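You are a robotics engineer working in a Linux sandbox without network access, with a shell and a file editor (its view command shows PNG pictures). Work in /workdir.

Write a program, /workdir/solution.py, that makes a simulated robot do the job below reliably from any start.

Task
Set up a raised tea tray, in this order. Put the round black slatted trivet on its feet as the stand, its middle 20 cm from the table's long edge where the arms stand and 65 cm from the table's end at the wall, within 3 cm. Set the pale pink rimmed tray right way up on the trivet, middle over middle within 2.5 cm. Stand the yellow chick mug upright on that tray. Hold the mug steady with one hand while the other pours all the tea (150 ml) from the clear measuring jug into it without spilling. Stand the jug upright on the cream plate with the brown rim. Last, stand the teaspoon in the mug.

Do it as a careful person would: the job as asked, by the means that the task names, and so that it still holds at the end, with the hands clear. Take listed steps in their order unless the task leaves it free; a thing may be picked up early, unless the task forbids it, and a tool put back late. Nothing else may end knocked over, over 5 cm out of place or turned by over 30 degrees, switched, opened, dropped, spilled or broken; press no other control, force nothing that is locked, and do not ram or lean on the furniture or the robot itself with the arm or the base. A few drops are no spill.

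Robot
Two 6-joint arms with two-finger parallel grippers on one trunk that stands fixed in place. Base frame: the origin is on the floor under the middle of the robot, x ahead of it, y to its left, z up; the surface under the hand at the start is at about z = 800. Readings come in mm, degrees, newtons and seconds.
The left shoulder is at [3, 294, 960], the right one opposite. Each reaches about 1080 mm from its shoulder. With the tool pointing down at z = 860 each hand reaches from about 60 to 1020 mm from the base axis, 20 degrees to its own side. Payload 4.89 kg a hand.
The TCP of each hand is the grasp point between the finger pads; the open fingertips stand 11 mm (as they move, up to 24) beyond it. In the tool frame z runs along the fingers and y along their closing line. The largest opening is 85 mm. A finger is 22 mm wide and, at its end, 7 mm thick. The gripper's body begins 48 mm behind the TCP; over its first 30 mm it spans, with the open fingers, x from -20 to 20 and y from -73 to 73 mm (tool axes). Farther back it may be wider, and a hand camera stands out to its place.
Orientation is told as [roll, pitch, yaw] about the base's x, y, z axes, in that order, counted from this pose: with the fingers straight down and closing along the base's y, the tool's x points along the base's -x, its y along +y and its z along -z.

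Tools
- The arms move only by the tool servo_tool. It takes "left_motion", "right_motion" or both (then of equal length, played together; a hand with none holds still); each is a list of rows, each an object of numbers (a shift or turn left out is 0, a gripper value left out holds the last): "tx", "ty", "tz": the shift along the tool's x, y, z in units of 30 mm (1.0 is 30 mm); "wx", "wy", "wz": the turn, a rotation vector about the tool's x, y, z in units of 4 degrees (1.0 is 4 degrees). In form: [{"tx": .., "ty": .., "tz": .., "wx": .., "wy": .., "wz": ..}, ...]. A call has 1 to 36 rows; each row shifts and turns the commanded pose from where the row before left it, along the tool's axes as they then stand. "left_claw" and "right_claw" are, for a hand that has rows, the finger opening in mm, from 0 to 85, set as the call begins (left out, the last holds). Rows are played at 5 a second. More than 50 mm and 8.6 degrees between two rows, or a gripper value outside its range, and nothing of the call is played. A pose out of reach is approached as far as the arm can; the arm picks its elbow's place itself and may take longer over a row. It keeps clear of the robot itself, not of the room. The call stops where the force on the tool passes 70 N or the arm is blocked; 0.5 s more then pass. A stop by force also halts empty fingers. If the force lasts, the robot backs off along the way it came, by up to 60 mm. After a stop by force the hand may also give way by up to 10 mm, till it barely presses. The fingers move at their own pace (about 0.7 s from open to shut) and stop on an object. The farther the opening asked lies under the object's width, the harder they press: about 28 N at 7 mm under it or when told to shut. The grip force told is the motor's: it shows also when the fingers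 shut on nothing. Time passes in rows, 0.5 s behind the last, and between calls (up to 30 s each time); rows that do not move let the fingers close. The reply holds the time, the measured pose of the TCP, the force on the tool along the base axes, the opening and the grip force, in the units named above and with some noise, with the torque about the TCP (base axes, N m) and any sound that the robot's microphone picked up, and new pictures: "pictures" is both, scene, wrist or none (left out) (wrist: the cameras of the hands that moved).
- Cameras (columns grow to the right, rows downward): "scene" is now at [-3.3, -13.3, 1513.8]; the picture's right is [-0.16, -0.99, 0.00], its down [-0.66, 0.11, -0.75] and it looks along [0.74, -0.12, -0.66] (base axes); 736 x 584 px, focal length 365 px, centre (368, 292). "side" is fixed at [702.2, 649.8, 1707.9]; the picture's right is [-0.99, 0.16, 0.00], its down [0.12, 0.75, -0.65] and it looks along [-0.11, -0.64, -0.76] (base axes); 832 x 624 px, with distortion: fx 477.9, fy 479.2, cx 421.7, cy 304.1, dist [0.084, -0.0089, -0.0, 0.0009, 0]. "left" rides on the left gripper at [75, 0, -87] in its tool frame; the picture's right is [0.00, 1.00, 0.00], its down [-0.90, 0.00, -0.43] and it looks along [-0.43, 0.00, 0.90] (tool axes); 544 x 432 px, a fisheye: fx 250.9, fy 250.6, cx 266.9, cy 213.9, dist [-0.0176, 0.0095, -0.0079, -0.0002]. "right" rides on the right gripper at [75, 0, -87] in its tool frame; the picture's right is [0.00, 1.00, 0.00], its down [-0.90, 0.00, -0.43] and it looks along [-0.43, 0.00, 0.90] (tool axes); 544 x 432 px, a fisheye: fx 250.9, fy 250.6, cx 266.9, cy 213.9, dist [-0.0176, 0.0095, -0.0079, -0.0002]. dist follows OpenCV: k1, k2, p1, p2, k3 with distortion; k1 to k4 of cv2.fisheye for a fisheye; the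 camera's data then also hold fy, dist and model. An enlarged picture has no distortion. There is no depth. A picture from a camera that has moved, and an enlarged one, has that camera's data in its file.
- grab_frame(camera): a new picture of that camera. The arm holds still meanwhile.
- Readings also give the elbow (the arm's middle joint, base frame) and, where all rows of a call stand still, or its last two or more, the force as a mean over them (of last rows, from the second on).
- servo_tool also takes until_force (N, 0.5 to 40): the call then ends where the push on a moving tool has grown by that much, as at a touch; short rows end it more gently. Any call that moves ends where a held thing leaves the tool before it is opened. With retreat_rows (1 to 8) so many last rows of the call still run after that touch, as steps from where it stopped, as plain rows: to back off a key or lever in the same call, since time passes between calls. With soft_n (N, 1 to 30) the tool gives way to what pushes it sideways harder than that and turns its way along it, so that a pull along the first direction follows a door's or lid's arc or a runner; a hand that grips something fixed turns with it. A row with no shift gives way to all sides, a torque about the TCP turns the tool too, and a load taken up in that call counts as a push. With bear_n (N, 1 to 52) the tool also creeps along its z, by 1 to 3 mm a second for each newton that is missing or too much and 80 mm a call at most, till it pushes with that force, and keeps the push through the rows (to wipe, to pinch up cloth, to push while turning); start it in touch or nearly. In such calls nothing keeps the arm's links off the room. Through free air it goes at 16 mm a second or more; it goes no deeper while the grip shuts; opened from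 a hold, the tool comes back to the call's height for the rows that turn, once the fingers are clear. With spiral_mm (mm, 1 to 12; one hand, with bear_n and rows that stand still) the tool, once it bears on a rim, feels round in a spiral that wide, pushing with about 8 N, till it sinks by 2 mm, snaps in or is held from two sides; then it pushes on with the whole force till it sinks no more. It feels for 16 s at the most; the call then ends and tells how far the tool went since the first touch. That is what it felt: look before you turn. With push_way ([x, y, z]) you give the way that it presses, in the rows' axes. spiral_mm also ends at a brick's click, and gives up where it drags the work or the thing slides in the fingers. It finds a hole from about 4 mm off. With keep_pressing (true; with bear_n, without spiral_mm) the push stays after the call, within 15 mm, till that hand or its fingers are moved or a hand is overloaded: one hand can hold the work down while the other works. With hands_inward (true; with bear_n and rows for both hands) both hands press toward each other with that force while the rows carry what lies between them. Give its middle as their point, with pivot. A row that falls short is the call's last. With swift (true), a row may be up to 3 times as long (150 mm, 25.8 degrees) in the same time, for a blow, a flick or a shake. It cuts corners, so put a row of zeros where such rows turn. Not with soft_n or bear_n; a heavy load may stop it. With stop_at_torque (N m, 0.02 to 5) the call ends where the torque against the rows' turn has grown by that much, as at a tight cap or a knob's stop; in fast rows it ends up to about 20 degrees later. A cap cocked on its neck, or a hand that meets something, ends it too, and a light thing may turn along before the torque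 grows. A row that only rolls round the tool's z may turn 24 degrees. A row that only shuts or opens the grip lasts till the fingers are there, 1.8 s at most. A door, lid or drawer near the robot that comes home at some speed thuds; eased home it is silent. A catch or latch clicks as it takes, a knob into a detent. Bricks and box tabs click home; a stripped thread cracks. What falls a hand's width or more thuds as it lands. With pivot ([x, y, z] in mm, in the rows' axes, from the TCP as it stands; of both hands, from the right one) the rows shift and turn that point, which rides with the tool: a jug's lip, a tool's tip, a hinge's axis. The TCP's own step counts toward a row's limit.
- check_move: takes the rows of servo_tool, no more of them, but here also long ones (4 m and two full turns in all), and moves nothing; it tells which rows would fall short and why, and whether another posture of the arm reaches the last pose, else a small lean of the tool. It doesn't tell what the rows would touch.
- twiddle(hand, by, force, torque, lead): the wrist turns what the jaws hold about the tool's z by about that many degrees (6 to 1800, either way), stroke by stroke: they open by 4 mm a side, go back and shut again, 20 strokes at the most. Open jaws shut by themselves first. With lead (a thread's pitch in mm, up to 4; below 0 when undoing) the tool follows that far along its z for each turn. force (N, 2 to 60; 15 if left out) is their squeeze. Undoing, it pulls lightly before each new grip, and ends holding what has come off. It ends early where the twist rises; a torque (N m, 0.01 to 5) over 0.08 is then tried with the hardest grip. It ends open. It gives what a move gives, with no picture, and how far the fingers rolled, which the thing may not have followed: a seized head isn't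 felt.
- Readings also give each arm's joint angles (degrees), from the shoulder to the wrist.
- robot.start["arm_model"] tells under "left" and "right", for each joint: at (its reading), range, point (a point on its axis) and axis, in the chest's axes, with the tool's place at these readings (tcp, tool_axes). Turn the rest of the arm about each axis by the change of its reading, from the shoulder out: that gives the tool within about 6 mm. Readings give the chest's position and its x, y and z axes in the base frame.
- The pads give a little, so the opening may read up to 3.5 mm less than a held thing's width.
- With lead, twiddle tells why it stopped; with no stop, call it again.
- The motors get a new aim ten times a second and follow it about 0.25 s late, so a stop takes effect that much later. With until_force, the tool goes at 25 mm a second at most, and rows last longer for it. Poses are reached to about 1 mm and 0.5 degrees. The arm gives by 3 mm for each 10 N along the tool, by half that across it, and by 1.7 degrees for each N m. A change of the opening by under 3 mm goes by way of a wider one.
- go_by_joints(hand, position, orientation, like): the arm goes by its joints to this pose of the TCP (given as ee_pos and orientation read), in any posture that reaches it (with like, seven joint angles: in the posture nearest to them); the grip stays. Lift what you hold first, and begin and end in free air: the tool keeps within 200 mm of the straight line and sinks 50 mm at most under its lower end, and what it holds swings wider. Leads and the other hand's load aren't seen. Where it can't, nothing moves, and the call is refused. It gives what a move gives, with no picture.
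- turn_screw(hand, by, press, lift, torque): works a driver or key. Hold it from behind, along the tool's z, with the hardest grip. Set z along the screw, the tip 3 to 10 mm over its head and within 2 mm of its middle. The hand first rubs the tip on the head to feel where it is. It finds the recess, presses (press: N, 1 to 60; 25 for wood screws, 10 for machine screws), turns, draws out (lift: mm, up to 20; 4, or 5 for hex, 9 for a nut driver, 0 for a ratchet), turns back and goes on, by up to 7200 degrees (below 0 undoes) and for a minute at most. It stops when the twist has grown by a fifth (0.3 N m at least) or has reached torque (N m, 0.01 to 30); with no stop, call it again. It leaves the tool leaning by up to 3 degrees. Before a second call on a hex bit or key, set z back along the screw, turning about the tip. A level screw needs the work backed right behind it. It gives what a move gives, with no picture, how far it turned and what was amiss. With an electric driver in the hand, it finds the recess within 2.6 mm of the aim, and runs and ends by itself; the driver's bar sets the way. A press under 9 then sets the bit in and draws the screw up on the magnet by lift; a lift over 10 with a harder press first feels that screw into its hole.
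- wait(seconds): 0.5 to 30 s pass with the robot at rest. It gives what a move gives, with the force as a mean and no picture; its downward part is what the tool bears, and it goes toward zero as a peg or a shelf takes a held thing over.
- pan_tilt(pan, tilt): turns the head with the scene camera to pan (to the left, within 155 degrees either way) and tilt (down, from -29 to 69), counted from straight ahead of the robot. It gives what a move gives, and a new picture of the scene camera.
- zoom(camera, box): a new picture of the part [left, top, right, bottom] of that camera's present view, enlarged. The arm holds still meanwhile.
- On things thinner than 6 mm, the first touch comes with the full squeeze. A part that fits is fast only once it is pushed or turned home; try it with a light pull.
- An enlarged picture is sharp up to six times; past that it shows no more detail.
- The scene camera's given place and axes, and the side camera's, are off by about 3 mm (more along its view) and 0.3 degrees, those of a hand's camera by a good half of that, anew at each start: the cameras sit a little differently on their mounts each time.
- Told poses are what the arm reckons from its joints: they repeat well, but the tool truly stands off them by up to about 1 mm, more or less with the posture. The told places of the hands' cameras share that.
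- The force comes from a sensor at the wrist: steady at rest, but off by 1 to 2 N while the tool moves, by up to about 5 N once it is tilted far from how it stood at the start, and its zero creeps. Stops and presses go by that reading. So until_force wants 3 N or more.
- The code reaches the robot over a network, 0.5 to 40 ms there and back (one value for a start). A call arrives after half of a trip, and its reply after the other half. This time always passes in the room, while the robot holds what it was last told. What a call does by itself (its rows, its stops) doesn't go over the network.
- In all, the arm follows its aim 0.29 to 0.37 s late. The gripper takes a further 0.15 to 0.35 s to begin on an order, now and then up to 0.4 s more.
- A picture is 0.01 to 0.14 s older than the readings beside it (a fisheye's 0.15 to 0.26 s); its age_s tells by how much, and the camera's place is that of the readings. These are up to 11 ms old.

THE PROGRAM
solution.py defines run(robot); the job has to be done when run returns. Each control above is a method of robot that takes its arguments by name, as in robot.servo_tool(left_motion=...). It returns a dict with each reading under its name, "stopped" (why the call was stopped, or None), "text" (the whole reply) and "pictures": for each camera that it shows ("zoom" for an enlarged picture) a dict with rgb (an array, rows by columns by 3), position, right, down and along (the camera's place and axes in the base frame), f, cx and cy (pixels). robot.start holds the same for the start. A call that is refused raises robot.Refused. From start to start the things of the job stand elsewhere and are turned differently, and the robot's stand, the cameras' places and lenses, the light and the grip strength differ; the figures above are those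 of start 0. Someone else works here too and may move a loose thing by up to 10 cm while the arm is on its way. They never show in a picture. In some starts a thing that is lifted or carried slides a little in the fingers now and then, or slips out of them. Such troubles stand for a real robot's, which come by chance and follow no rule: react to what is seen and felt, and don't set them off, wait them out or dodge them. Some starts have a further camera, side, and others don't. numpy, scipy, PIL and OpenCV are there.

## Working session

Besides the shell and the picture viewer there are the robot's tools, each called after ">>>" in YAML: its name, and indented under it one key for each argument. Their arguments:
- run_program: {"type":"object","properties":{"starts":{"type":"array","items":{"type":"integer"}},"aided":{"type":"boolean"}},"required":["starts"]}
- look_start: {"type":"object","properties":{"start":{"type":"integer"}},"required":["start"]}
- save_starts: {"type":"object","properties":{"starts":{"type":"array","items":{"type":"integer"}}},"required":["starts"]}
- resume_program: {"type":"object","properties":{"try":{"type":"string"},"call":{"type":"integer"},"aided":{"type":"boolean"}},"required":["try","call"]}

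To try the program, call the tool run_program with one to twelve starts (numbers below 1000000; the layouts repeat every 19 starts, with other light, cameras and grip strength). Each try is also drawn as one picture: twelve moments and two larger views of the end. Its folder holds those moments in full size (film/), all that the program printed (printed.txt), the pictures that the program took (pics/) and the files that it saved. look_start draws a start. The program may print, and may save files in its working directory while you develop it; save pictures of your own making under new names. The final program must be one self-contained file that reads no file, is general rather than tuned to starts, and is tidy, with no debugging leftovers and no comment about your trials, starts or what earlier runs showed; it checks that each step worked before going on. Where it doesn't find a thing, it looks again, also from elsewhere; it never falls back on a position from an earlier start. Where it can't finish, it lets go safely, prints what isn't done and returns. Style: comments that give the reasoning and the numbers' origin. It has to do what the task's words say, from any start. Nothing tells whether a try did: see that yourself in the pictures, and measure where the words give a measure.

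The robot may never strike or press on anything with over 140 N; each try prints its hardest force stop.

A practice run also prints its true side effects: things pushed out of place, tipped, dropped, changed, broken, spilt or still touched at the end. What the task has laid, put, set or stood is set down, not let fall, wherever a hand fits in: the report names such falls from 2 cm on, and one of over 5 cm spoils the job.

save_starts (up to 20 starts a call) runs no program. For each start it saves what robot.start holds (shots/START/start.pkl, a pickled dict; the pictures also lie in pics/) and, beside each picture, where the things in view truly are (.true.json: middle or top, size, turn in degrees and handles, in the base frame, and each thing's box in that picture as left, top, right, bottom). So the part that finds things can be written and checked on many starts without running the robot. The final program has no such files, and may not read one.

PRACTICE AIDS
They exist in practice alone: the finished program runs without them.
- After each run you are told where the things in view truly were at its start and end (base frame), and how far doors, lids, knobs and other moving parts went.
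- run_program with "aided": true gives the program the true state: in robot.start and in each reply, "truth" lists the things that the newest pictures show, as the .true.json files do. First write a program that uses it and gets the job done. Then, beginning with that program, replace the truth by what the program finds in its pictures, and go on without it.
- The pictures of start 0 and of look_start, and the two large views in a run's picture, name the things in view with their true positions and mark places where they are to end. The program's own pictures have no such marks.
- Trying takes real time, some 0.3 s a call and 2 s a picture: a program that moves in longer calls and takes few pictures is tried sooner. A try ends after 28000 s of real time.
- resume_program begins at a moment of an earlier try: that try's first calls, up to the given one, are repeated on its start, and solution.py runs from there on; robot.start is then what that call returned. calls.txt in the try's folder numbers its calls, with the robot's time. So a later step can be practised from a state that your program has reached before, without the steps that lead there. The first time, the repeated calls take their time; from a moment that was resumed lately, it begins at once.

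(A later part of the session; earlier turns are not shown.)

```bash
cd /workdir; cat src/a_geometry.py src/b_room.py src/c_arms.py
```

```text
"""Set up a raised tea tray: trivet, tray, mug, tea, jug on its plate, spoon in the mug.

The head camera finds the table and the things on it; a hand's camera measures each thing again
just before it is touched. Every move is first checked against a simple model of the room, and
every step is checked afterwards and done again if it did not work.

Lengths are in mm, angles in degrees and forces in N. A pose is a 4 x 4 matrix in the base frame.
A thing's frame has its origin in the middle of its underside, with z up.
"""
import warnings
from collections import Counter, namedtuple
from contextlib import contextmanager
from itertools import islice, product

import cv2
import numpy as np
from scipy.ndimage import maximum_filter1d, uniform_filter1d
from scipy.optimize import linprog
from scipy.spatial.transform import Rotation

# A level tool is the singular case of roll, pitch and yaw; the angles given for it are still right.
warnings.filterwarnings("ignore", message="Gimbal lock")


class Trouble(Exception):
    """An attempt did not work; the message says why."""


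# ------------------------------------------------------------------------------------ geometry

UP = np.array([0.0, 0.0, 1.0])
TOOL_DOWN = np.diag([-1.0, 1.0, -1.0])  # the tool's axes at roll = pitch = yaw = 0
TABLE_Z = 800.0


def first(option):
    """Options are tuples that begin with their cost or score."""
    return option[0]


def norm(v):
    return np.linalg.norm(v, axis=-1)


def unit(v):
    v = np.asarray(v, float)
    return v / np.maximum(norm(v), 1e-9)[..., None]


def grid(*axes):
    """All combinations of the values given for each axis."""
    return [np.ravel(axis).astype(float) for axis in np.meshgrid(*axes, indexing="ij")]


def way(heading):
    """The level unit vector(s) of this heading."""
    a = np.radians(heading)
    return np.stack([np.cos(a), np.sin(a), 0.0 * a], -1)


def heading_of(v):
    return np.degrees(np.arctan2(v[..., 1], v[..., 0]))


def wrapped(angle):
    return (angle + 180.0) % 360.0 - 180.0


def at(x=0.0, y=0.0, z=0.0):
    """The pure shift(s) by x, y, z."""
    shift = np.stack(np.broadcast_arrays(x, y, z), -1)
    poses = np.tile(np.eye(4), shift.shape[:-1] + (1, 1))
    poses[..., :3, 3] = shift
    return poses


def spin(axis, angle):
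    """The pure turn(s) about the axis "x", "y" or "z"."""
    a = np.radians(angle)
    i, j = {"x": (1, 2), "y": (2, 0), "z": (0, 1)}[axis]
    poses = at(0.0 * a)
    poses[..., i, i] = poses[..., j, j] = np.cos(a)
    poses[..., j, i], poses[..., i, j] = np.sin(a), -np.sin(a)
    return poses


def placed(x, y, z, yaw):
    """The pose(s) of an upright thing."""
    return at(x, y, z) @ spin("z", yaw)


def aim(heading, lean=0.0, flip=False):
    """A tool whose fingers lean from straight down toward the heading and close across it.

    The hand's camera is then behind and under the fingers, or above them with flip.
    """
    return spin("z", heading) @ spin("y", 180.0 - lean) @ spin("z", 180.0 * flip)


def inv(pose):
    return np.linalg.inv(pose)


def place_of(pose):
    return pose[..., :3, 3]


def yaw_of(pose):
    return heading_of(pose[..., :3, 0])


def distance(a, b):
    return norm(place_of(a) - place_of(b))


def level_distance(a, b):
    return norm((place_of(a) - place_of(b))[..., :2])


def raised(pose, height):
    return at(z=height) @ pose


def backed(pose, length):
    """The tool drawn back along its fingers."""
    return pose @ at(z=-np.asarray(length, float))


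def carried(pose, points):
    """Points given in the frame(s) of pose, in the base frame."""
    return points @ np.swapaxes(pose[..., :3, :3], -1, -2) + pose[..., None, :3, 3]


def angle_between(a, b):
    trace = (a[..., :3, :3] * b[..., :3, :3]).sum((-1, -2))
    return np.degrees(np.arccos(np.clip((trace - 1) / 2, -1, 1)))


def between(a, b, share):
    """The pose(s) that share of the straight way from pose a to pose b."""
    share = np.asarray(share, float)[..., None]
    turn = Rotation.from_matrix(a[:3, :3].T @ b[:3, :3]).as_rotvec()
    poses = at(*np.moveaxis(place_of(a) + share * (place_of(b) - place_of(a)), -1, 0))
    poses[..., :3, :3] = a[:3, :3] @ Rotation.from_rotvec(share * turn).as_matrix()
    return poses


def line(*corners, step=12.0):
    """Poses along straight legs through the corners, at most step mm and 4 degrees apart."""
    legs = [corners[0][None]]
    for a, b in zip(corners, corners[1:]):
        count = int(max(distance(a, b) / step, angle_between(a, b) / 4.0)) + 1
        legs.append(between(a, b, np.arange(1, count + 1) / count))
    return np.concatenate(legs)


def ring(radius, z, count):
    return radius * way(np.arange(count) * 360.0 / count) + z * UP


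def balls(points, radius):
    """Rows of x, y, z, radius: the shape in which arms and loads are checked for room."""
    points = np.asarray(points, float)
    return np.concatenate([points, np.broadcast_to(radius, points.shape[:-1])[..., None]], -1)


def balls_at(pose, shape):
    return balls(carried(pose, shape[:, :3]), shape[:, 3])


# ------------------------------------------------------------------------------------ the arms

# Lengths and joint ranges as robot.start["arm_model"] gives them, without the fixed third joint.
HANDS = ("left", "right")
SIDE = {"left": 1.0, "right": -1.0}
UPPER_ARM, FOREARM, WRIST_SIDE, WRIST_LINK, TOOL_LENGTH = 425.0, 392.0, 134.0, 100.0, 242.0
JOINT_LOW = np.array([-170.0, -95.0, 2.0, -66.0, -170.0, -175.0])
JOINT_HIGH = np.array([170.0, 112.0, 164.0, 273.0, 170.0, 175.0])
CAMERA_IN_TOOL = at(75.0, 0.0, -87.0) @ spin("y", -25.5)  # its z is the line of sight


def other(hand):
    return HANDS[hand == "left"]


def arm_base(hand):
    return np.array([60.0, 420.0 * SIDE[hand], 960.0])


def joints_for(poses, hand, posture):
    """Joint angles for tool poses, and how many degrees they keep from limits (< 0: no reach).

    Posture +1 is the one of the start, for a hand that points down; -1 has the wrist turned
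    over, which keeps it off the table when the hand is level. The fifth joint has that sign.
    """
    side, x, z = SIDE[hand], poses[..., :3, 0], poses[..., :3, 2]
    wrist = place_of(poses) - TOOL_LENGTH * z - arm_base(hand)
    offset = WRIST_SIDE / np.maximum(norm(wrist[..., :2]), WRIST_SIDE)
    swing = heading_of(wrist) + side * np.degrees(np.arcsin(offset))
    ahead, across = way(swing), way(swing + 90.0)
    bend = posture * np.arccos(np.clip(-side * (z * across).sum(-1), -1, 1))
    pitch = np.arctan2(-(z * ahead).sum(-1), -z[..., 2]) + (posture < 0) * np.pi
    link = np.cos(pitch)[..., None] * ahead - np.sin(pitch)[..., None] * UP
    end = wrist - WRIST_LINK * link
    out, up = (end * ahead).sum(-1), end[..., 2]
    cosine = (out ** 2 + up ** 2 - UPPER_ARM ** 2 - FOREARM ** 2) / (2 * UPPER_ARM * FOREARM)
    elbow = np.arccos(np.clip(cosine, -1, 1))
    shoulder = np.arctan2(out, up) - np.arctan2(FOREARM * np.sin(elbow),
                                                UPPER_ARM + FOREARM * np.cos(elbow))
    roll = -side * np.arctan2((np.cross(x, link) * z).sum(-1), -(link * x).sum(-1))
    q = np.degrees(np.stack([-side * np.radians(swing), shoulder, elbow,
                             shoulder + elbow - pitch, bend, roll], -1))
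    q[..., 3] = wrapped(q[..., 3] - 103.5) + 103.5  # about the middle of its range
    spare = np.minimum(q - JOINT_LOW, JOINT_HIGH - q).min(-1) - 5.0
    # A stretched elbow, a straight wrist and a wrist over the base axis are singular.
    singular = np.minimum.reduce([q[..., 2] - 18.0, 72.0 - np.abs(np.abs(q[..., 4]) - 90.0),
                                  100.0 * (0.75 - offset)])
    return q, np.minimum(spare, singular)


def arm_at(q, hand):
    """The tool pose(s) at these joint angles, and the arm's links as balls."""
    side, q = SIDE[hand], np.asarray(q, float)
    ahead, across = way(-side * q[..., 0]), way(90.0 - side * q[..., 0])
    inward = -side * across

    def pointing(angle):
        return np.sin(angle) * ahead + np.cos(angle) * UP

    _, shoulder, elbow, nod, bend, roll = np.moveaxis(np.radians(q)[..., None], -2, 0)
    pitch = shoulder + elbow - nod
    link = pointing(pitch + np.pi / 2)
    z = np.cos(bend) * inward - np.sin(bend) * pointing(pitch)
    x = -np.cos(roll) * link + np.sin(side * roll) * np.cross(z, link)
    base = arm_base(hand) + 0.0 * ahead
    knee = base + UPPER_ARM * pointing(shoulder)
    end = knee + FOREARM * pointing(shoulder + elbow)
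    corner = end + WRIST_SIDE * inward
    wrist = corner + WRIST_LINK * link
    pose = at(*np.moveaxis(wrist + TOOL_LENGTH * z, -1, 0))
    pose[..., :3, :3] = np.stack([x, np.cross(z, x), z], -1)
    # From, to, radius, number of balls: the housings and tubes as they measure in the pictures.
    tubes = [(base + 138 * inward, knee + 138 * inward, 62, 7),
             (knee + 170 * inward, knee, 68, 3), (knee, end, 48, 8),
             (end - 20 * inward, corner, 47, 4), (corner - 25 * link, wrist, 47, 4),
             (wrist - 20 * z, wrist + 135 * z, 45, 5)]
    links = [balls(np.moveaxis(np.linspace(a, b, n), 0, -2), r) for a, b, r, n in tubes]
    return pose, np.concatenate(links, -2)


def fingertip(gap):
    """How far the fingertips stand beyond the TCP; they swing forward as they close."""
    return np.interp(gap, [20.0, 55.0, 85.0], [24.0, 20.0, 11.0])


def finger_shape(gap):
    tip, pad = fingertip(gap), gap / 2
    one = np.array([[-5, pad + 4, tip - 6, 6], [5, pad + 4, tip - 6, 6],
                    [0, pad + 6, tip - 21, 12], [0, pad + 13, tip - 42, 15]])
    return np.concatenate([one, one * [1, -1, 1, 1]])


def palm_shape(gap):
    """The gripper behind its fingers: knuckles, body and camera."""
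    knuckle = np.array([[0, 32 + 0.3 * gap, -46, 17], [0, 40 + 0.18 * gap, -68, 20],
                        [0, 32, -90, 24]])
    body = np.array([[0, 0, -74, 28], [78, 0, -103, 30], [48, 0, -112, 22]])
    return np.concatenate([knuckle, knuckle * [1, -1, 1, 1], body])


# ------------------------------------------------------------------------------------ the room

# The things' measures. The x axis runs along the tray's length, toward the handle of the mug
# and of the jug, and toward the bowl of the spoon.
TRIVET_RADIUS, TRIVET_HEIGHT = 90.0, 18.0
TRAY_HALF_LENGTH, TRAY_HALF_WIDTH, TRAY_HEIGHT, TRAY_FLOOR = 145.0, 102.5, 20.0, 3.0
MUG_RIM, MUG_HEIGHT, MUG_FLOOR, MUG_BEAK_AT = 42.0, 114.0, 4.0, 77.4
JUG_RIM, JUG_HEIGHT, JUG_LIP = 60.0, 145.0, 71.0
PLATE_RADIUS, PLATE_HEIGHT, PLATE_FLOOR = 85.0, 18.0, 5.0
SPOON_HALF_LENGTH = 70.0
TABLE_DEPTH, TABLE_LENGTH = 620.0, 1528.0
# What a thing may rest on but the table: up to how far off its middle along x and y, and how high.
SUPPORTS = {"tray": ("trivet", 70, 70, TRIVET_HEIGHT), "mug": ("tray", 120, 80, TRAY_FLOOR),
            "jug": ("plate", 50, 50, PLATE_FLOOR), "spoon": ("tray", 125, 85, TRAY_FLOOR)}

# As an obstacle a thing is a few upright prisms with rounded corners:
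# x, y, half length, half width, radius round that rectangle, bottom, top.
PRISMS = {
    "trivet": [(0, 0, 0, 0, TRIVET_RADIUS, 0, TRIVET_HEIGHT)],
    "tray": [(0, 0, TRAY_HALF_LENGTH - 15, TRAY_HALF_WIDTH - 15, 15, 0, TRAY_HEIGHT)],
    "mug": [(0, 0, 0, 0, 55, 0, MUG_HEIGHT), (68, 0, 10, 0, 9, 20, 102),
            (13, 59, 0, 0, 14, 35, 80)],
    "jug": [(0, 0, 0, 0, JUG_RIM, 0, JUG_HEIGHT), (-58, 0, 0, 0, 13, 115, JUG_HEIGHT),
            (77, 0, 14, 0, 12, 32, 138)],
    "plate": [(0, 0, 0, 0, PLATE_RADIUS, 0, PLATE_HEIGHT)],
    "spoon": [(-20, 0, 45, 0, 5, 0, 14), (47, 0, 9, 0, 15, 0, 14)],
}
# What belongs to the room and is kept clear of, counted from the table's near corner at the wall.
FURNITURE = [
    (1000, 764, 1000, 764, 0, -800, 0),  # the two tables
    (0, -500, 3000, 500, 0, -800, 2000),  # the wall
    (523, 178, 0, 0, 56, 312, 355),  # the lamp: its head, the bend of its neck, its stem, its foot
    (548, 110, 0, 22, 25, 250, 355),
    (590, 65, 12, 12, 32, 0, 320),
    (600, 74, 0, 0, 72, 0, 25),
    (1220, 764, 600, 764, 0, 0, 90),  # the cooking things on the rear table, higher by the stove
    (1250, 350, 600, 350, 0, 0, 220),
    (70, 1440, 0, 0, 70, 0, 240),  # the kitchen roll
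    (215, 1200, 0, 128, 14, 0, 30),  # the skimmer's handle and head, and the tongs
    (217, 1360, 0, 0, 60, 0, 30),
    (340, 1310, 35, 135, 15, 0, 30),
]
# The robot's own beam, arm bases and head post, counted from the floor under its middle.
TRUNK = [(20, 0, 130, 560, 0, 0, 800), (-60, 0, 0, 0, 60, 0, 1620)]
# As a load a thing is a set of balls.
LOADS = {
    "trivet": balls(ring(82, 10, 24), 8),
    "tray": balls(list(product(np.linspace(-135, 135, 7), np.linspace(-93, 93, 5), [10])), 10),
    "mug": np.vstack([balls(ring(32, 14, 6), 14),
                      [(0, 0, 55, 55), (70, 0, 42, 18), (70, 0, 82, 18), (13, 59, 57, 15)]]),
    "jug": np.vstack([balls(ring(36, 16, 8), 16), balls(ring(40, 70, 8), 16),
                      balls(ring(44, 129, 8), 16), [(-63, 0, 138, 8), (92, 0, 45, 14)]]),
    "spoon": balls([(x, 0, 7) for x in np.linspace(-63, 63, 6)], 7),
}


def prisms_at(pose, prisms):
    """Prisms given in the frame of an upright pose, with the heading of their length added."""
    prisms = np.array(prisms, float)
    prisms[:, :2] = carried(pose, prisms[:, :3] * [1, 1, 0])[:, :2]
    prisms[:, 5:] += pose[2, 3]
    return np.column_stack([prisms, np.full(len(prisms), yaw_of(pose))])


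def from_corner(a, b):
    """The distance from a square corner of points that are a and b outside of its two sides."""
    return np.hypot(np.maximum(a, 0), np.maximum(b, 0)) + np.minimum(np.maximum(a, b), 0)


def distance_to_prisms(shape, prisms):
    """The least distance from a set of balls to the prisms; below 0 where they overlap."""
    px, py, half_x, half_y, radius, bottom, top, yaw = prisms.T
    x, y, z, size = np.moveaxis(shape, -1, 0)[..., None]
    c, s = np.cos(np.radians(yaw)), np.sin(np.radians(yaw))
    dx = np.abs(c * (x - px) + s * (y - py)) - half_x
    dy = np.abs(c * (y - py) - s * (x - px)) - half_y
    apart = from_corner(from_corner(dx, dy) - radius, np.maximum(z - top, bottom - z))
    return (apart - size).min((-1, -2))


def distance_to_balls(shape, others):
    a, b = shape[..., :3], others[:, :3]
    squared = (a * a).sum(-1)[..., None] + (b * b).sum(-1) - 2 * a @ b.T
    return (np.sqrt(np.maximum(squared, 0)) - shape[..., 3:] - others[:, 3]).min((-1, -2))


class Room:
    """What has been seen so far: the table and the things of the job."""

    def __init__(self):
        self.corner = None  # pose of the table's near corner at the wall, x into the table
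        self.things = {}
        self.jug_emptied = False

    def on_table(self, x, y, yaw=0.0):
        """The pose(s) x from the table's long edge and y from its end at the wall."""
        return self.corner @ placed(x, y, 0.0, yaw)

    def over_table(self, points):
        """Tell which points are over the near table."""
        x, y, _ = np.moveaxis(carried(inv(self.corner), points), -1, 0)
        return (x > 10.0) & (x < TABLE_DEPTH) & (y > 10.0) & (y < TABLE_LENGTH)

    def support(self, name, point):
        """What a thing at this point rests on, and the pose in which it does."""
        bearer, half_x, half_y, floor = SUPPORTS.get(name, (None, 0, 0, 0))
        if bearer in self.things:
            x, y, _ = carried(inv(self.things[bearer]), point[None])[0]
            if abs(x) < half_x and abs(y) < half_y:
                return bearer, at(point[0], point[1], self.things[bearer][2, 3] + floor)
        return "table", at(point[0], point[1], TABLE_Z)

    def at_rest(self, name, pose):
        """The pose in which a thing rests with its middle and its heading as in this pose."""
        level = placed(pose[0, 3], pose[1, 3], 0.0, yaw_of(pose))
        if name != "tray" or "trivet" not in self.things:
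            return raised(level, self.support(name, place_of(pose))[1][2, 3])
        # A tray that has slipped may lie half on the trivet. Its underside is the lowest plane,
        # at its middle, that is nowhere below the ground.
        foot = np.column_stack(grid(np.linspace(-139, 139, 29), np.linspace(-96, 96, 21), 1.0))
        on_trivet = level_distance(level @ at(*foot.T), self.things["trivet"]) < TRIVET_RADIUS
        ground = TABLE_Z + TRIVET_HEIGHT * on_trivet
        along, across, z = linprog(UP, A_ub=-foot, b_ub=-ground, bounds=(None, None)).x
        return raised(level, z) @ spin("y", -np.degrees(along)) @ spin("x", np.degrees(across))

    def prisms(self, skip=()):
        """All that is in the way, but for what is named. The table may be named too."""
        parts = [prisms_at(np.eye(4), TRUNK)]
        if self.corner is None:  # till the table is found, anything may stand ahead of the robot
            parts.append(prisms_at(at(z=TABLE_Z), [(1000, 0, 850, 2000, 0, 0, 250)]))
        else:
            parts.append(prisms_at(self.corner, FURNITURE[1:] if "table" in skip else FURNITURE))
        parts += [prisms_at(pose, PRISMS[name])
                  for name, pose in self.things.items() if name not in skip]
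        return np.vstack(parts)

    def clearance(self, shape, skip=()):
        return distance_to_prisms(shape, self.prisms(skip))


# ------------------------------------------------------------------------------------ moving

AMPLE = 30.0  # room beyond this many mm makes a pose no better
WIDE_OPEN = 85.0
JOINT_JUMP = 30.0  # a joint that turns further between two poses of a path is flipping over
PARK = {"left": at(300.0, 450.0, 1270.0) @ aim(0.0), "right": at(300.0, -350.0, 1270.0) @ aim(0.0)}


def arm_shape(hand, posture, tool, gap):
    links = arm_at(joints_for(tool, hand, posture)[0], hand)[1]
    return np.vstack([links, balls_at(tool, palm_shape(gap)), balls_at(tool, finger_shape(gap))])


def joint_line(*corners):
    """Joint angles along straight legs through the corners, at most 2 degrees apart."""
    legs = [np.linspace(a, b, int(np.abs(b - a).max() / 2.0) + 2)[1:]
            for a, b in zip(corners, corners[1:])]
    return np.concatenate([corners[0][None]] + legs)


def paced(path, step, turn):
    """The path cut into calls of at most 36 poses, each speeding up and slowing down gently."""
    effort = np.maximum(norm(np.diff(place_of(path), axis=0)) / step,
                        angle_between(path[:-1], path[1:]) / turn)
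    reached = np.concatenate([[0.0], np.cumsum(effort + 1e-9)])
    calls = int(reached[-1] / 33.0) + 1
    count = int(np.ceil(reached[-1] / calls)) + 2
    speed = np.minimum(1.0, np.minimum(np.arange(count) + 1, count - np.arange(count)) / 3.0)
    for call in range(calls):
        marks = (call + np.cumsum(speed) / speed.sum()) * reached[-1] / calls
        index = np.interp(marks, reached, np.arange(len(path)))
        legs = np.minimum(index.astype(int), len(path) - 2)
        yield [between(path[i], path[i + 1], share) for i, share in zip(legs, index - legs)]


def rows_for(start, poses):
    """The rows of servo_tool that lead through the poses: units of 30 mm and 4 degrees."""
    rows = []
    for pose in poses:
        change, start = inv(start) @ pose, pose
        turn = Rotation.from_matrix(change[:3, :3]).as_rotvec(degrees=True)
        values = np.concatenate([place_of(change) / 30.0, turn / 4.0])
        rows.append(dict(zip(("tx", "ty", "tz", "wx", "wy", "wz"), values.tolist())))
    return rows


class Arms:
    """Moves the arms, and tells whether the room leaves space for a pose."""

    def __init__(self, robot, room):
        self.robot, self.room, self.readings = robot, room, robot.start
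        # Rows count from the pose last commanded, which under load is not quite the one measured.
        self.aimed = {hand: self.tool(hand) for hand in HANDS}
        self.gripping = {hand: None for hand in HANDS}  # the grip that a hand has made
        self.holding = {hand: None for hand in HANDS}  # a load's name, and the tool's pose on it
        self.supposed = {}  # the shapes that arms are imagined to have

    def tool(self, hand):
        pose = at(*self.readings[hand + "_ee_pos"])
        turn = Rotation.from_euler("xyz", self.readings[hand + "_orientation"], degrees=True)
        pose[:3, :3] = turn.as_matrix() @ TOOL_DOWN
        return pose

    def joints(self, hand):
        return np.delete(self.readings[hand + "_joint angles"], 2)

    def posture(self, hand):
        return np.sign(self.joints(hand)[4])

    def gap(self, hand):
        return self.readings[hand + "_finger_gap"]

    def shape(self, hand):
        """The arm and its gripper as they stand, as balls."""
        return arm_shape(hand, self.posture(hand), self.tool(hand), self.gap(hand))

    def planned_shape(self, hand):
        """The arm as it will stand while the other one works: parked, unless it grips something."""
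        if hand in self.supposed:
            return self.supposed[hand]
        if self.gripping[hand]:
            return self.shape(hand)
        return arm_shape(hand, 1, PARK[hand], WIDE_OPEN)

    @contextmanager
    def imagined(self, hand, shape):
        """Plan for the other arm as if this one stood like that."""
        self.supposed[hand] = shape
        try:
            yield
        finally:
            del self.supposed[hand]

    def spare(self, hand, posture, poses, gap, touching=()):
        """The room to spare at these tool poses in mm, up to AMPLE; below 0 where there is none.

        touching names what the gripper is meant to come close to. A degree left to a joint's
        limit counts as 2 mm. The margins cover the errors of the models and of the pictures.
        """
        q, free = joints_for(poses, hand, posture)
        spare = np.atleast_1d(np.minimum(2.0 * free, AMPLE))
        q, poses, flat = q.reshape(-1, 6), poses.reshape(-1, 4, 4), spare.reshape(-1)
        neighbour = np.vstack([self.planned_shape(other(hand)), [*arm_base(other(hand)), 90.0]])
        reachable = np.flatnonzero(flat > -15.0)
        for i in np.array_split(reachable, len(reachable) // 400 + 1):  # in parts, to save memory
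            links, palm = arm_at(q[i], hand)[1], balls_at(poses[i], palm_shape(gap))
            fingers = balls_at(poses[i], finger_shape(gap))
            flat[i] = np.minimum.reduce([
                flat[i], self.room.clearance(links) - 12.0,
                self.room.clearance(palm, set(touching) - {"table"}) - 5.0,
                2.0 * self.room.clearance(fingers, touching) - 4.0,
                distance_to_balls(np.concatenate([links, palm, fingers], -2), neighbour) - 15.0,
                # The arm's own gripper against its upper arm and forearm, the first 16 balls.
                (norm(palm[:, :, None, :3] - links[:, None, :16, :3]) - palm[:, :, None, 3]
                 - links[:, None, :16, 3]).min((1, 2))])
        return flat.reshape(np.shape(free))

    def path_spare(self, hand, posture, path, gap, touching=()):
        """The least room along a path; none if a joint would have to jump."""
        if np.abs(np.diff(joints_for(path, hand, posture)[0], axis=0)).max() > JOINT_JUMP:
            return -AMPLE
        return self.spare(hand, posture, path, gap, touching).min()

    def play(self, hand, poses, claw=None, **options):
        """One call of servo_tool. Tells whether it ended at a touch that until_force asked for."""
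        if claw is not None:
            options[hand + "_claw"] = claw
        options[hand + "_motion"] = rows_for(self.aimed[hand], poses)
        self.readings = self.robot.servo_tool(**options)
        stopped = self.readings["stopped"]
        short = distance(self.tool(hand), poses[-1]) > 12.0  # a load bends the arm by a few mm
        self.aimed[hand] = self.tool(hand) if stopped or short else poses[-1]
        if stopped and "until_force" in options and "as much as was asked" in stopped:
            return True
        if stopped or short:
            raise Trouble(f"the {hand} arm stopped: {stopped or 'it fell short of its aim'}")
        return False

    def follow(self, hand, path, step=40.0, turn=7.0, claw=None, **options):
        """Follow a path at step mm and turn degrees a row at most. Tells whether it met a touch."""
        path = np.concatenate([self.aimed[hand][None], path])
        return any(self.play(hand, poses, claw, **options) for poses in paced(path, step, turn))

    def go(self, hand, *corners, **options):
        return self.follow(hand, line(self.aimed[hand], *corners), **options)

    def feel(self, hand, goal, force=4.0):
        """Creep straight toward the goal till something is touched. Tells whether it was."""
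        return self.go(hand, goal, step=4.0, until_force=force)

    def set_fingers(self, hand, opening):
        # Eight rows are 1.6 s: the gripper's delay of up to 0.75 s and its 0.7 s of travel.
        self.play(hand, [self.aimed[hand]] * 8, opening)

    def weigh(self, hand):
        """The downward force on a hand at rest; it is told as a mean over rows that stand still."""
        self.play(hand, [self.aimed[hand]] * 6)
        return -self.readings[hand + "_force"][2]

    def route(self, hand, goal):
        """A free way by the joints to the goal, in the arm's present posture."""
        posture, start = self.posture(hand), self.aimed[hand]
        ends = joints_for(np.stack([start, goal]), hand, posture)[0]
        over = joints_for(raised(np.stack([start, goal]), 90.0), hand, posture)[0]
        load = self.holding[hand]
        gap, touching = (self.gap(hand), (load[0],)) if load else (WIDE_OPEN, ())

        def room_along(path):
            spare = self.spare(hand, posture, path, gap, touching)
            if load:
                shape = balls_at(path @ inv(load[1]), LOADS[load[0]])
                spare = np.minimum(spare, self.room.clearance(shape, touching) - 10.0)
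            # Keep further off on the way than at its ends, where there may be little choice.
            from_ends = np.minimum(distance(path, start), distance(path, goal))
            return spare - np.minimum(min(spare[0], spare[-1], 0.0) - 2.0 + from_ends / 10.0, 10.0)

        # Straight if that is free; else over the top, or by one of a scatter of stops in between.
        scatter = np.random.default_rng(0).normal(size=(150, 6)) * [20, 20, 25, 35, 20, 20]
        detours = ends.mean(0) + [0, -10, 0, 0, 0, 0] + scatter[np.argsort(norm(scatter))]
        detours = detours[np.sign(detours[:, 4]) == posture]
        options = [[], [over[1]], [over[0]], list(over)] + [[q] for q in detours] + [
            [over[0], q, over[1]] for q in detours]
        with self.imagined(other(hand), self.shape(other(hand))):
            for stops in options:
                path = arm_at(joint_line(ends[0], *stops, ends[1]), hand)[0]
                if room_along(path).min() >= 0:
                    return path
        raise Trouble(f"the {hand} arm finds no free way")

    def travel(self, hand, goal, posture=None):
        """Go round whatever is in the way, the other hand parked. An empty hand opens meanwhile."""
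        if goal is not PARK[hand]:
            self.park(other(hand))
        if posture not in (None, self.posture(hand)):
            self.turn_wrist_over(hand, posture)
        if self.holding[hand]:
            self.follow(hand, self.route(hand, goal), step=25.0, turn=5.0)
        else:
            self.follow(hand, self.route(hand, goal), claw=WIDE_OPEN)

    def turn_wrist_over(self, hand, posture):
        """Change the posture, high over the table: rows can't lead through the straight wrist."""
        before, after = (np.array([-5.0, -15.0, 100.0, 40.0, 28.0 * sign, 0.0])
                         for sign in (-posture, posture))
        self.follow(hand, self.route(hand, arm_at(before, hand)[0]), claw=WIDE_OPEN)
        goal = arm_at(after, hand)[0]
        turn = Rotation.from_matrix(goal[:3, :3] @ TOOL_DOWN).as_euler("xyz", degrees=True)
        self.readings = self.robot.go_by_joints(
            hand=hand, position=place_of(goal).tolist(), orientation=turn.tolist(),
            like=np.insert(after, 2, 0.0).tolist())
        self.aimed[hand] = self.tool(hand)
        if self.posture(hand) != posture:
            raise Trouble(f"the {hand} wrist did not turn over")

    def park(self, *hands):
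        """Take the hands that are free up and back, out of the head camera's view of the table."""
        for hand in hands:
            if not self.gripping[hand] and distance(self.aimed[hand], PARK[hand]) > 5.0:
                self.travel(hand, PARK[hand], 1)
```

```bash
cd /workdir; cat src/d_vision.py
```

```text
# ------------------------------------------------------------------------------------ seeing

# A tint is a set of weights on the logarithms of red, green and blue. Only its difference between
# neighbouring spots is used, so a camera's gain and colour cast drop out. The scales make the
# step at a thing's edge several units, and that of grain or a soft shadow less than one.
DARK = np.array([-1.0, -1.0, -1.0]) * 2.5
RED = np.array([1.0, -1.0, 0.0]) * 25.0
YELLOW = np.array([0.5, 0.5, -1.0]) * 8.0
GREEN = np.array([0.0, 1.0, 0.0])
UNSEEN = 0.15  # the score of a stretch of outline that doesn't show; a bare table scores 0

# A thing is known by the outlines of its convex parts: the points that span a part, the tint that
# it has more of than what is behind it, how far in from its edge it has that, and the part's say.
Part = namedtuple("Part", "points tint depth weight clear", defaults=[False])
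# Its looks: the parts, and how many of the first of them are round; the tint, place and radius of
# the blob that it is first sought as; the first steps of a fit in mm and degrees (0 if it is all
# round); and the score from which a fit is believed, about midway between a true and a chance one.
Looks = namedtuple("Looks", "parts round tint blob radius step turn enough")


def lathe(*profile):
    """The points of a round body from its (radius, height) profile."""
    return np.concatenate([ring(radius, z, 48) for radius, z in profile])


def slab(half_length, half_width, corner, z):
    """The points of a level rectangle with rounded corners."""
    points = carried(spin("z", 5.0), ring(corner, z, 36))
    return points + np.sign(points) * [half_length - corner, half_width - corner, 0.0]


def bar(half_width, *corners):
    """The points of a shape in the x, z plane that reaches so far to either side of it."""
    return np.array([(x, y, z) for x, z in corners for y in (-half_width, half_width)], float)


MUG_PARTS = [  # body, handle, beak
    Part(lathe((38, 0), (51, 14), (53.5, 28), (50.5, 48), (MUG_RIM, MUG_HEIGHT)), YELLOW, 20, 3),
    Part(bar(8, (48, 27), (66, 29), (81, 45), (85, 68), (80, 90), (68, 98), (46, 96)),
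         0.7 * DARK + 0.2 * RED, 3, 2),
    Part(carried(spin("z", MUG_BEAK_AT),
                 np.vstack([bar(11, (54, 38), (54, 57)), bar(5, (71, 46), (71, 54))])),
         0.3 * RED, 5, 0.7)]
JUG_PARTS = [  # body, the spout's tip, the handle's top and its leg
    Part(np.vstack([lathe((51.5, 0), (59, JUG_HEIGHT)), bar(1, (-72, JUG_HEIGHT))]),
         1.5 * DARK, 20, 3, True),
    Part(np.vstack([bar(15, (-61, JUG_HEIGHT)), bar(2, (-JUG_LIP, JUG_HEIGHT))]),
         3.0 * DARK, 3, 1.5, True),
    Part(bar(10.8, (60, 128), (60, 138), (92, 138), (98, 130)), 2.5 * DARK, 1, 1, True),
    Part(bar(10.5, (92, 32), (101, 32), (92, 125), (101, 125)), 2.5 * DARK, 1, 1, True)]
TEA_IN_JUG = Part(lathe((48.5, 3), (48.5, 22)), 0.4 * RED, 20, 2)
SPOON_PARTS = [  # bowl, handle
    Part(carried(at(46.5) @ spin("y", -7.0), lathe((14.5, 8), (9, 0)) * [1.6, 1, 1]), DARK, 3, 3),
    Part(np.vstack([bar(4.5, (-68, 5), (-45, 8)), bar(1.5, (20, 8))]), DARK, 2, 2)]
TRIVET_RING = Part(lathe((89, 9), (TRIVET_RADIUS, 16)), 0.3 * DARK, 4, 1)
TRAY_SHELL = Part(np.vstack([slab(144.5, 102, 24, TRAY_HEIGHT), slab(139, 96, 18, 0)]), RED, 20, 1)
PLATE_RIM = Part(lathe((PLATE_RADIUS, 16)), RED + YELLOW, 2.5, 1)
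LOOKS = {
    "trivet": Looks([TRIVET_RING], 1, DARK, (0, 0, 14), 90, 5, 0, 0.4),
    "tray": Looks([TRAY_SHELL], 0, RED, (0, 0, 10), 120, 10, 6, 0.45),
    "mug": Looks(MUG_PARTS, 1, YELLOW, (0, 0, 80), 70, 6, 10, 0.36),
    "jug": Looks([TEA_IN_JUG] + JUG_PARTS, 2, RED, (0, 0, 15), 70, 5, 10, 0.28),
    "empty jug": Looks(JUG_PARTS, 1, DARK, (0, 0, 60), 70, 5, 10, 0.28),
    "plate": Looks([PLATE_RIM], 1, YELLOW, (0, 0, 10), 100, 4, 0, 0.5),
    "spoon": Looks(SPOON_PARTS, 0, DARK, (46.5, 0, 5), 18, 3, 3, 0.38),
}


def capped(step):
    """Steps of a tint brought into -1 to 1, so that a few stark edges don't outweigh the rest."""
    return step / (1.0 + np.abs(step))


def outline(points, eye, count=48):
    """Spots along the outline of a convex body as the eye sees it, and the outward way at each."""
    rays = unit(points - eye)
    sight = unit(rays.mean(0))
    flat = rays @ np.linalg.svd(sight[None])[2][1:].T / (rays @ sight)[:, None]
    starts = cv2.convexHull(np.float32(1e3 * flat), returnPoints=False).ravel()
    ends = np.roll(starts, -1)
    reached = np.r_[0.0, np.cumsum(norm(rays[ends] - rays[starts]) + 1e-9)]
    index = np.interp((np.arange(count) + 0.5) / count * reached[-1], reached, range(len(reached)))
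    leg = index.astype(int)
    along = (points[ends] - points[starts])[leg]
    spots = points[starts][leg] + (index - leg)[:, None] * along
    outward = unit(np.cross(along, spots - eye))
    return spots, outward * np.sign((outward * (spots - points.mean(0))).sum())


def plane_grid(pose, xs, ys):
    """The points at these x (rows) and y (columns) in the x, y plane of a pose."""
    return carried(pose, np.stack(np.broadcast_arrays(xs[:, None], ys, 0.0), -1))


class Picture:
    """One camera's picture, without what the robot's own arms (given as balls) hide."""

    def __init__(self, camera, arms):
        self.camera, self.eye = camera, np.asarray(camera["position"], float)
        self.axes = np.array([camera["right"], camera["down"], camera["along"]], float)
        self.fisheye = camera.get("model") == "fisheye"
        # The 12 grey levels added keep the grain on black things from counting as contrast.
        self.logs = np.log(np.float32(camera["rgb"]) + 12.0)
        # A clear thing darkens the table behind it, but tells nothing in front of what is black.
        light = self.logs.mean(-1)
        self.white = np.percentile(light, 80)
        self.black = cv2.dilate(np.uint8(light < self.white - 1.0), np.ones((7, 7), np.uint8)) > 0
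        rows, columns = light.shape
        off = np.dstack(np.meshgrid(np.arange(2, columns, 4) - camera["cx"],
                                    np.arange(2, rows, 4) - camera["cy"])) / camera["f"]
        angle = norm(off) if self.fisheye else np.arctan(norm(off))
        rays = np.dstack([np.sin(angle)[..., None] * unit(off), np.cos(angle)]) @ self.axes
        toward = arms[:, :3] - self.eye
        sizes = (arms[:, 3] + 2.0) / norm(toward)
        apart = sizes < 0.85  # all but the balls that stand for the camera's own housing
        hidden = (rays @ unit(toward[apart]).T > np.sqrt(1.0 - sizes[apart] ** 2)).any(-1)
        if self.fisheye:  # the lens's black surround, and the palm along the bottom
            hidden |= (angle > 1.05) | (off[..., 1] > 0.53)
        hidden = cv2.resize(np.uint8(hidden), (columns, rows), interpolation=cv2.INTER_NEAREST)
        self.hidden = hidden > 0

    def pixels(self, points):
        camera = self.camera
        x, y, z = np.moveaxis(np.float32(points - self.eye) @ np.float32(self.axes.T), -1, 0)
        if self.fisheye:
            off = np.hypot(x, y) + 1e-6
            angle = np.minimum(np.arctan2(off, z), 1.3)
            scale = angle * np.polyval(np.float32([*camera["dist"][::-1], 1.0]), angle ** 2) / off
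        else:
            scale = 1.0 / np.maximum(z, 1.0)
        return (np.float32(camera["cx"] + camera["f"] * scale * x),
                np.float32(camera["cy"] + camera.get("fy", camera["f"]) * scale * y))

    def pixel_size(self, point):
        """How many mm a pixel covers at that point."""
        return norm(point - self.eye) / self.camera["f"]

    def sample(self, points, tint, blur, clear=False):
        """The tint at these points of the room, blurred by so many mm; NaN where it is hidden."""
        sigma = np.clip(blur / self.pixel_size(points.reshape(-1, 3).mean(0)), 0.5, 12.0)
        image = cv2.GaussianBlur(self.logs @ np.float32(tint), (0, 0), float(sigma))
        image[self.hidden | (clear & self.black)] = np.nan
        u, v = self.pixels(points.reshape(-1, points.shape[-2], 3))
        batch = 30000  # remap takes no more rows at once
        values = [cv2.remap(image, u[i:i + batch], v[i:i + batch], cv2.INTER_LINEAR,
                            borderValue=np.nan) for i in range(0, len(u), batch)]
        return np.concatenate(values).reshape(points.shape[:-1])

    def match(self, parts, poses, shifts, span):
        """How well the parts' outlines fit, from -1 to 1, for each pose with each shift.

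        The tint is compared span mm inside and outside each spot of an outline.
        """
        total = 0.0
        for part in parts:
            outlines = [outline(points, self.eye) for points in carried(poses, part.points)]
            spots, outward = np.swapaxes(outlines, 0, 1)
            pairs = np.stack([spots - min(span, part.depth) * outward, spots + span * outward])
            inside, outside = self.sample(pairs[:, :, None] + shifts[:, None], part.tint,
                                          0.4 * span, part.clear)
            total += part.weight * np.nan_to_num(capped(inside - outside), nan=UNSEEN).mean(-1)
        return total / sum(part.weight for part in parts)

    def fit(self, looks, pose, reach, swing, step=None):
        """The score and the pose of the best fit within reach mm and swing degrees of a pose.

        The thing slides on its underside and turns about its blob. Each round halves the steps.
        """
        step, blob = step or looks.step, at(*looks.blob)
        turn = looks.turn * step / looks.step
        finest = 1.5 * max(self.pixel_size(place_of(pose @ blob)), 1.0)
        while step > 0.3:
            offsets = step * np.arange(-(reach // step), reach // step + 1)
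            angles = turn * np.arange(-(swing // turn), swing // turn + 1) if turn else np.zeros(1)
            shifts = np.column_stack(grid(offsets, offsets)) @ pose[:3, :2].T
            poses = pose @ blob @ spin("z", angles) @ inv(blob)
            scores = self.match(looks.parts, poses, shifts, max(step, finest))
            i, j = np.unravel_index(scores.argmax(), scores.shape)
            pose = at(*shifts[j]) @ poses[i]
            reach, swing, step, turn = 1.1 * step, 1.1 * turn, step / 2.0, turn / 2.0
        return scores.max(), pose

    def seek(self, looks, pose):
        """The best fit about a roughly known place, turned any way. Round parts need no turning."""
        if not looks.round:
            return self.fit(looks, pose, 0.6 * looks.radius, 180.0)
        body = looks._replace(parts=looks.parts[:looks.round], turn=0)
        return self.fit(looks, self.fit(body, pose, looks.radius, 0.0)[1], looks.step, 180.0)

    def blobs(self, looks, spots):
        """The places of the blobs of a thing's tint on a grid of spots, the most marked first."""
        pitch = norm(spots[0, 1] - spots[0, 0])
        plan = np.ma.masked_invalid(self.sample(spots, looks.tint, pitch / 2, looks.parts[0].clear))
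        seen = np.float32(~np.ma.getmaskarray(plan))
        plan = np.float32(capped(0.5 * (plan - np.ma.median(plan))).filled(0.0))
        core, around = (cv2.GaussianBlur(plan, (0, 0), sigma)
                        / (cv2.GaussianBlur(seen, (0, 0), sigma) + 1e-6)
                        for sigma in looks.radius / pitch * np.array([0.5, 1.0]))
        marked = (core - around) * seen
        peaks = (marked > 0) & (marked == cv2.dilate(marked, np.ones((7, 7), np.uint8)))
        return spots[peaks][np.argsort(-marked[peaks])]

    def table_corner(self, guess, reach):
        """The table's near corner at the wall within reach mm of a guess, or None.

        The long edge is a sharp step from the white top to something darker. Things may overhang
        and break it, but only at the wall does it end for good.
        """
        def steps(frame, across, along):
            dark = self.sample(plane_grid(frame, across, along), DARK, 1.0)
            white = dark[4:] < DARK.sum() * (self.white - 0.35)  # at most a third darker
            return capped(0.5 * (dark[:-4] - dark[4:])) * white

        across, edges = np.arange(-reach, reach, 2.0), []
        for frame in guess @ spin("z", np.arange(-5.0, 5.1, 0.25)):
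            scores = np.nan_to_num(steps(frame, across, np.arange(0.0, 1000.0, 8.0))).mean(1)
            scores = uniform_filter1d(scores, 3)
            edges.append((scores.max(), frame @ at(across[scores.argmax() + 2])))
        edge, frame = max(edges, key=first)
        along = np.arange(-reach, reach, 2.0)
        profile = steps(frame, np.arange(-8.0, 9.0, 4.0), along)[0]
        ahead = np.convolve(np.nan_to_num(profile), np.ones(15) / 15.0, "valid")  # over 30 mm
        start = np.argmax(ahead > 0.42)  # the edge gives about 0.7, a shadow on the wall 0.25
        self.dbg = edge, ahead[:max(start - 20, 1)].max(), ahead[start + 12]  # DEV
        if edge < 0.12 or start < 20 or np.isnan(profile[start - 20:start + 15]).any():
            return None
        # The crease at the wall is shaded, so the step sets in 4 mm from it.
        return frame @ at(y=along[start + np.argmax(profile[start:] > 0.3)] - 4.0)


class Eyes:
    """Takes pictures and finds the things of the job in them."""

    def __init__(self, robot, arms, room):
        self.robot, self.arms, self.room = robot, arms, room

    def picture(self, reply, camera):
        return Picture(reply["pictures"][camera], np.vstack([self.arms.shape(h) for h in HANDS]))

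    def from_hand(self, hand):
        return self.picture(self.robot.grab_frame(camera=hand), hand)

    def from_head(self, point, radius=None):
        """Turn the head to the point, and enlarge what is within the radius if one is given."""
        toward = point - self.robot.start["pictures"]["scene"]["position"]
        tilt = np.degrees(np.arctan2(-toward[2], norm(toward[:2])))
        reply = self.robot.pan_tilt(pan=float(heading_of(toward)), tilt=float(min(tilt, 68.0)))
        wide = self.picture(reply, "scene")
        if radius is None:
            return wide
        size = np.array(wide.hidden.shape[::-1])
        half = radius / wide.pixel_size(point) * size / size[0]
        box = np.clip(np.array(wide.pixels(point)) + [-half, half], 0, size).astype(int)
        return self.picture(self.robot.zoom(camera="scene", box=box.ravel().tolist()), "zoom")

    def looks(self, name):
        return LOOKS["empty jug" if name == "jug" and self.room.jug_emptied else name]

    def plausible(self, name, picture, point):
        """Tell whether a point is on the table, and neither in nor behind another thing."""
        sight = balls(point + np.outer(np.arange(0, 200, 15), unit(picture.eye - point)), 16.0)
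        skip = (name, "table", self.room.support(name, point)[0])
        return self.room.over_table(point[None])[0] and self.room.clearance(sight, skip) > 0

    def candidates(self, name, picture, point, reach):
        """Fits (score, pose) where a thing was, and at the likeliest places round the point."""
        looks, offsets = self.looks(name), np.arange(-reach, reach, 5.0)
        level = raised(self.room.support(name, point)[1], looks.blob[2])
        blobs = picture.blobs(looks, plane_grid(level, offsets, offsets))
        blobs = islice((blob for blob in blobs if self.plausible(name, picture, blob)), 4)
        fits = [picture.seek(looks, self.room.support(name, blob)[1] @ at(-looks.blob[0]))
                for blob in blobs]
        fits = [(score, pose) for score, pose in fits
                if self.plausible(name, picture, place_of(pose @ at(*looks.blob)))]
        if name in self.room.things:
            fits.append(picture.seek(looks, self.room.things[name]))
        return fits

    def locate(self, name, picture, point, reach):
        """The score and pose of a thing within reach mm of the point; None if it doesn't show."""
        looks, fits = self.looks(name), self.candidates(name, picture, point, reach)
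        if not fits:
            return None
        pose = self.room.at_rest(name, max(fits, key=first)[1])
        score, pose = picture.fit(looks, pose, 3.0 * looks.step, 2.0 * looks.turn)
        if name == "jug":  # its handle is so faint that only the finest steps are sure to find it
            score, pose = picture.fit(looks, pose, 1.5, 180.0, step=1.25)
        return (score, pose) if score >= looks.enough else None

    def recheck(self, name, picture):
        """Tell whether a thing shows where it was measured, and its pose if it shows elsewhere.

        This is for pictures from close by, which show little of it and measure it less well.
        """
        looks, known = self.looks(name), self.room.things[name]
        # A camera's given line of sight may be a degree out: 18 mm from as far off as the head.
        slack = max(4.0, 0.018 * norm(place_of(known) - picture.eye))
        score, _ = picture.fit(looks, known, slack, 2.0 * looks.turn / looks.step, step=2.0)
        fits = self.candidates(name, picture, place_of(known), 160.0)
        rival, pose = max((fit for fit in fits if level_distance(fit[1], known) > slack + 8.0),
                          key=first, default=(0.0, None))
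        self.dbg = score, rival  # DEV
        return (score > max(rival - 0.04, UNSEEN + 0.04),
                pose if rival > max(score + 0.04, looks.enough) else None)

    def look_into_mug(self, picture):
        """Tell from a picture from above whether there is tea in the mug, and a spoon in the tea.

        Tea is far redder than the mug's rim and has hardly any green; the spoon mirrors the mug.
        """
        mug, offsets = self.room.things["mug"], np.arange(-30.0, 31.0)
        rim = carried(mug, ring(MUG_RIM - 3.0, MUG_HEIGHT, 60))
        # The spots of the mouth through which the camera sees the tea, 85 mm further down.
        mouth = plane_grid(raised(mug, MUG_HEIGHT), offsets, offsets).reshape(-1, 3)
        surface = mouth + (mouth - picture.eye) * 85.0 / (picture.eye[2] - mouth[0, 2])
        off_axis = norm((np.stack([mouth, surface]) - place_of(mug))[..., :2])
        mouth = mouth[(off_axis[0] < 30.0) & (off_axis[1] < 38.0)]
        red, green = (picture.sample(mouth[None], tint, 0.7)
                      - np.nanmedian(picture.sample(rim[None], tint, 0.7)) for tint in (RED, GREEN))
        tea = np.nanmedian(red) > 4.5  # tea gives 9 to 20, the bare floor 2 at most
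        self.dbg = np.nanmedian(red), np.mean(green > 0.7 * np.nanmedian(green))  # DEV
        return tea, tea and np.mean(green > 0.7 * np.nanmedian(green)) > 0.04  # a spoon covers 0.1
```

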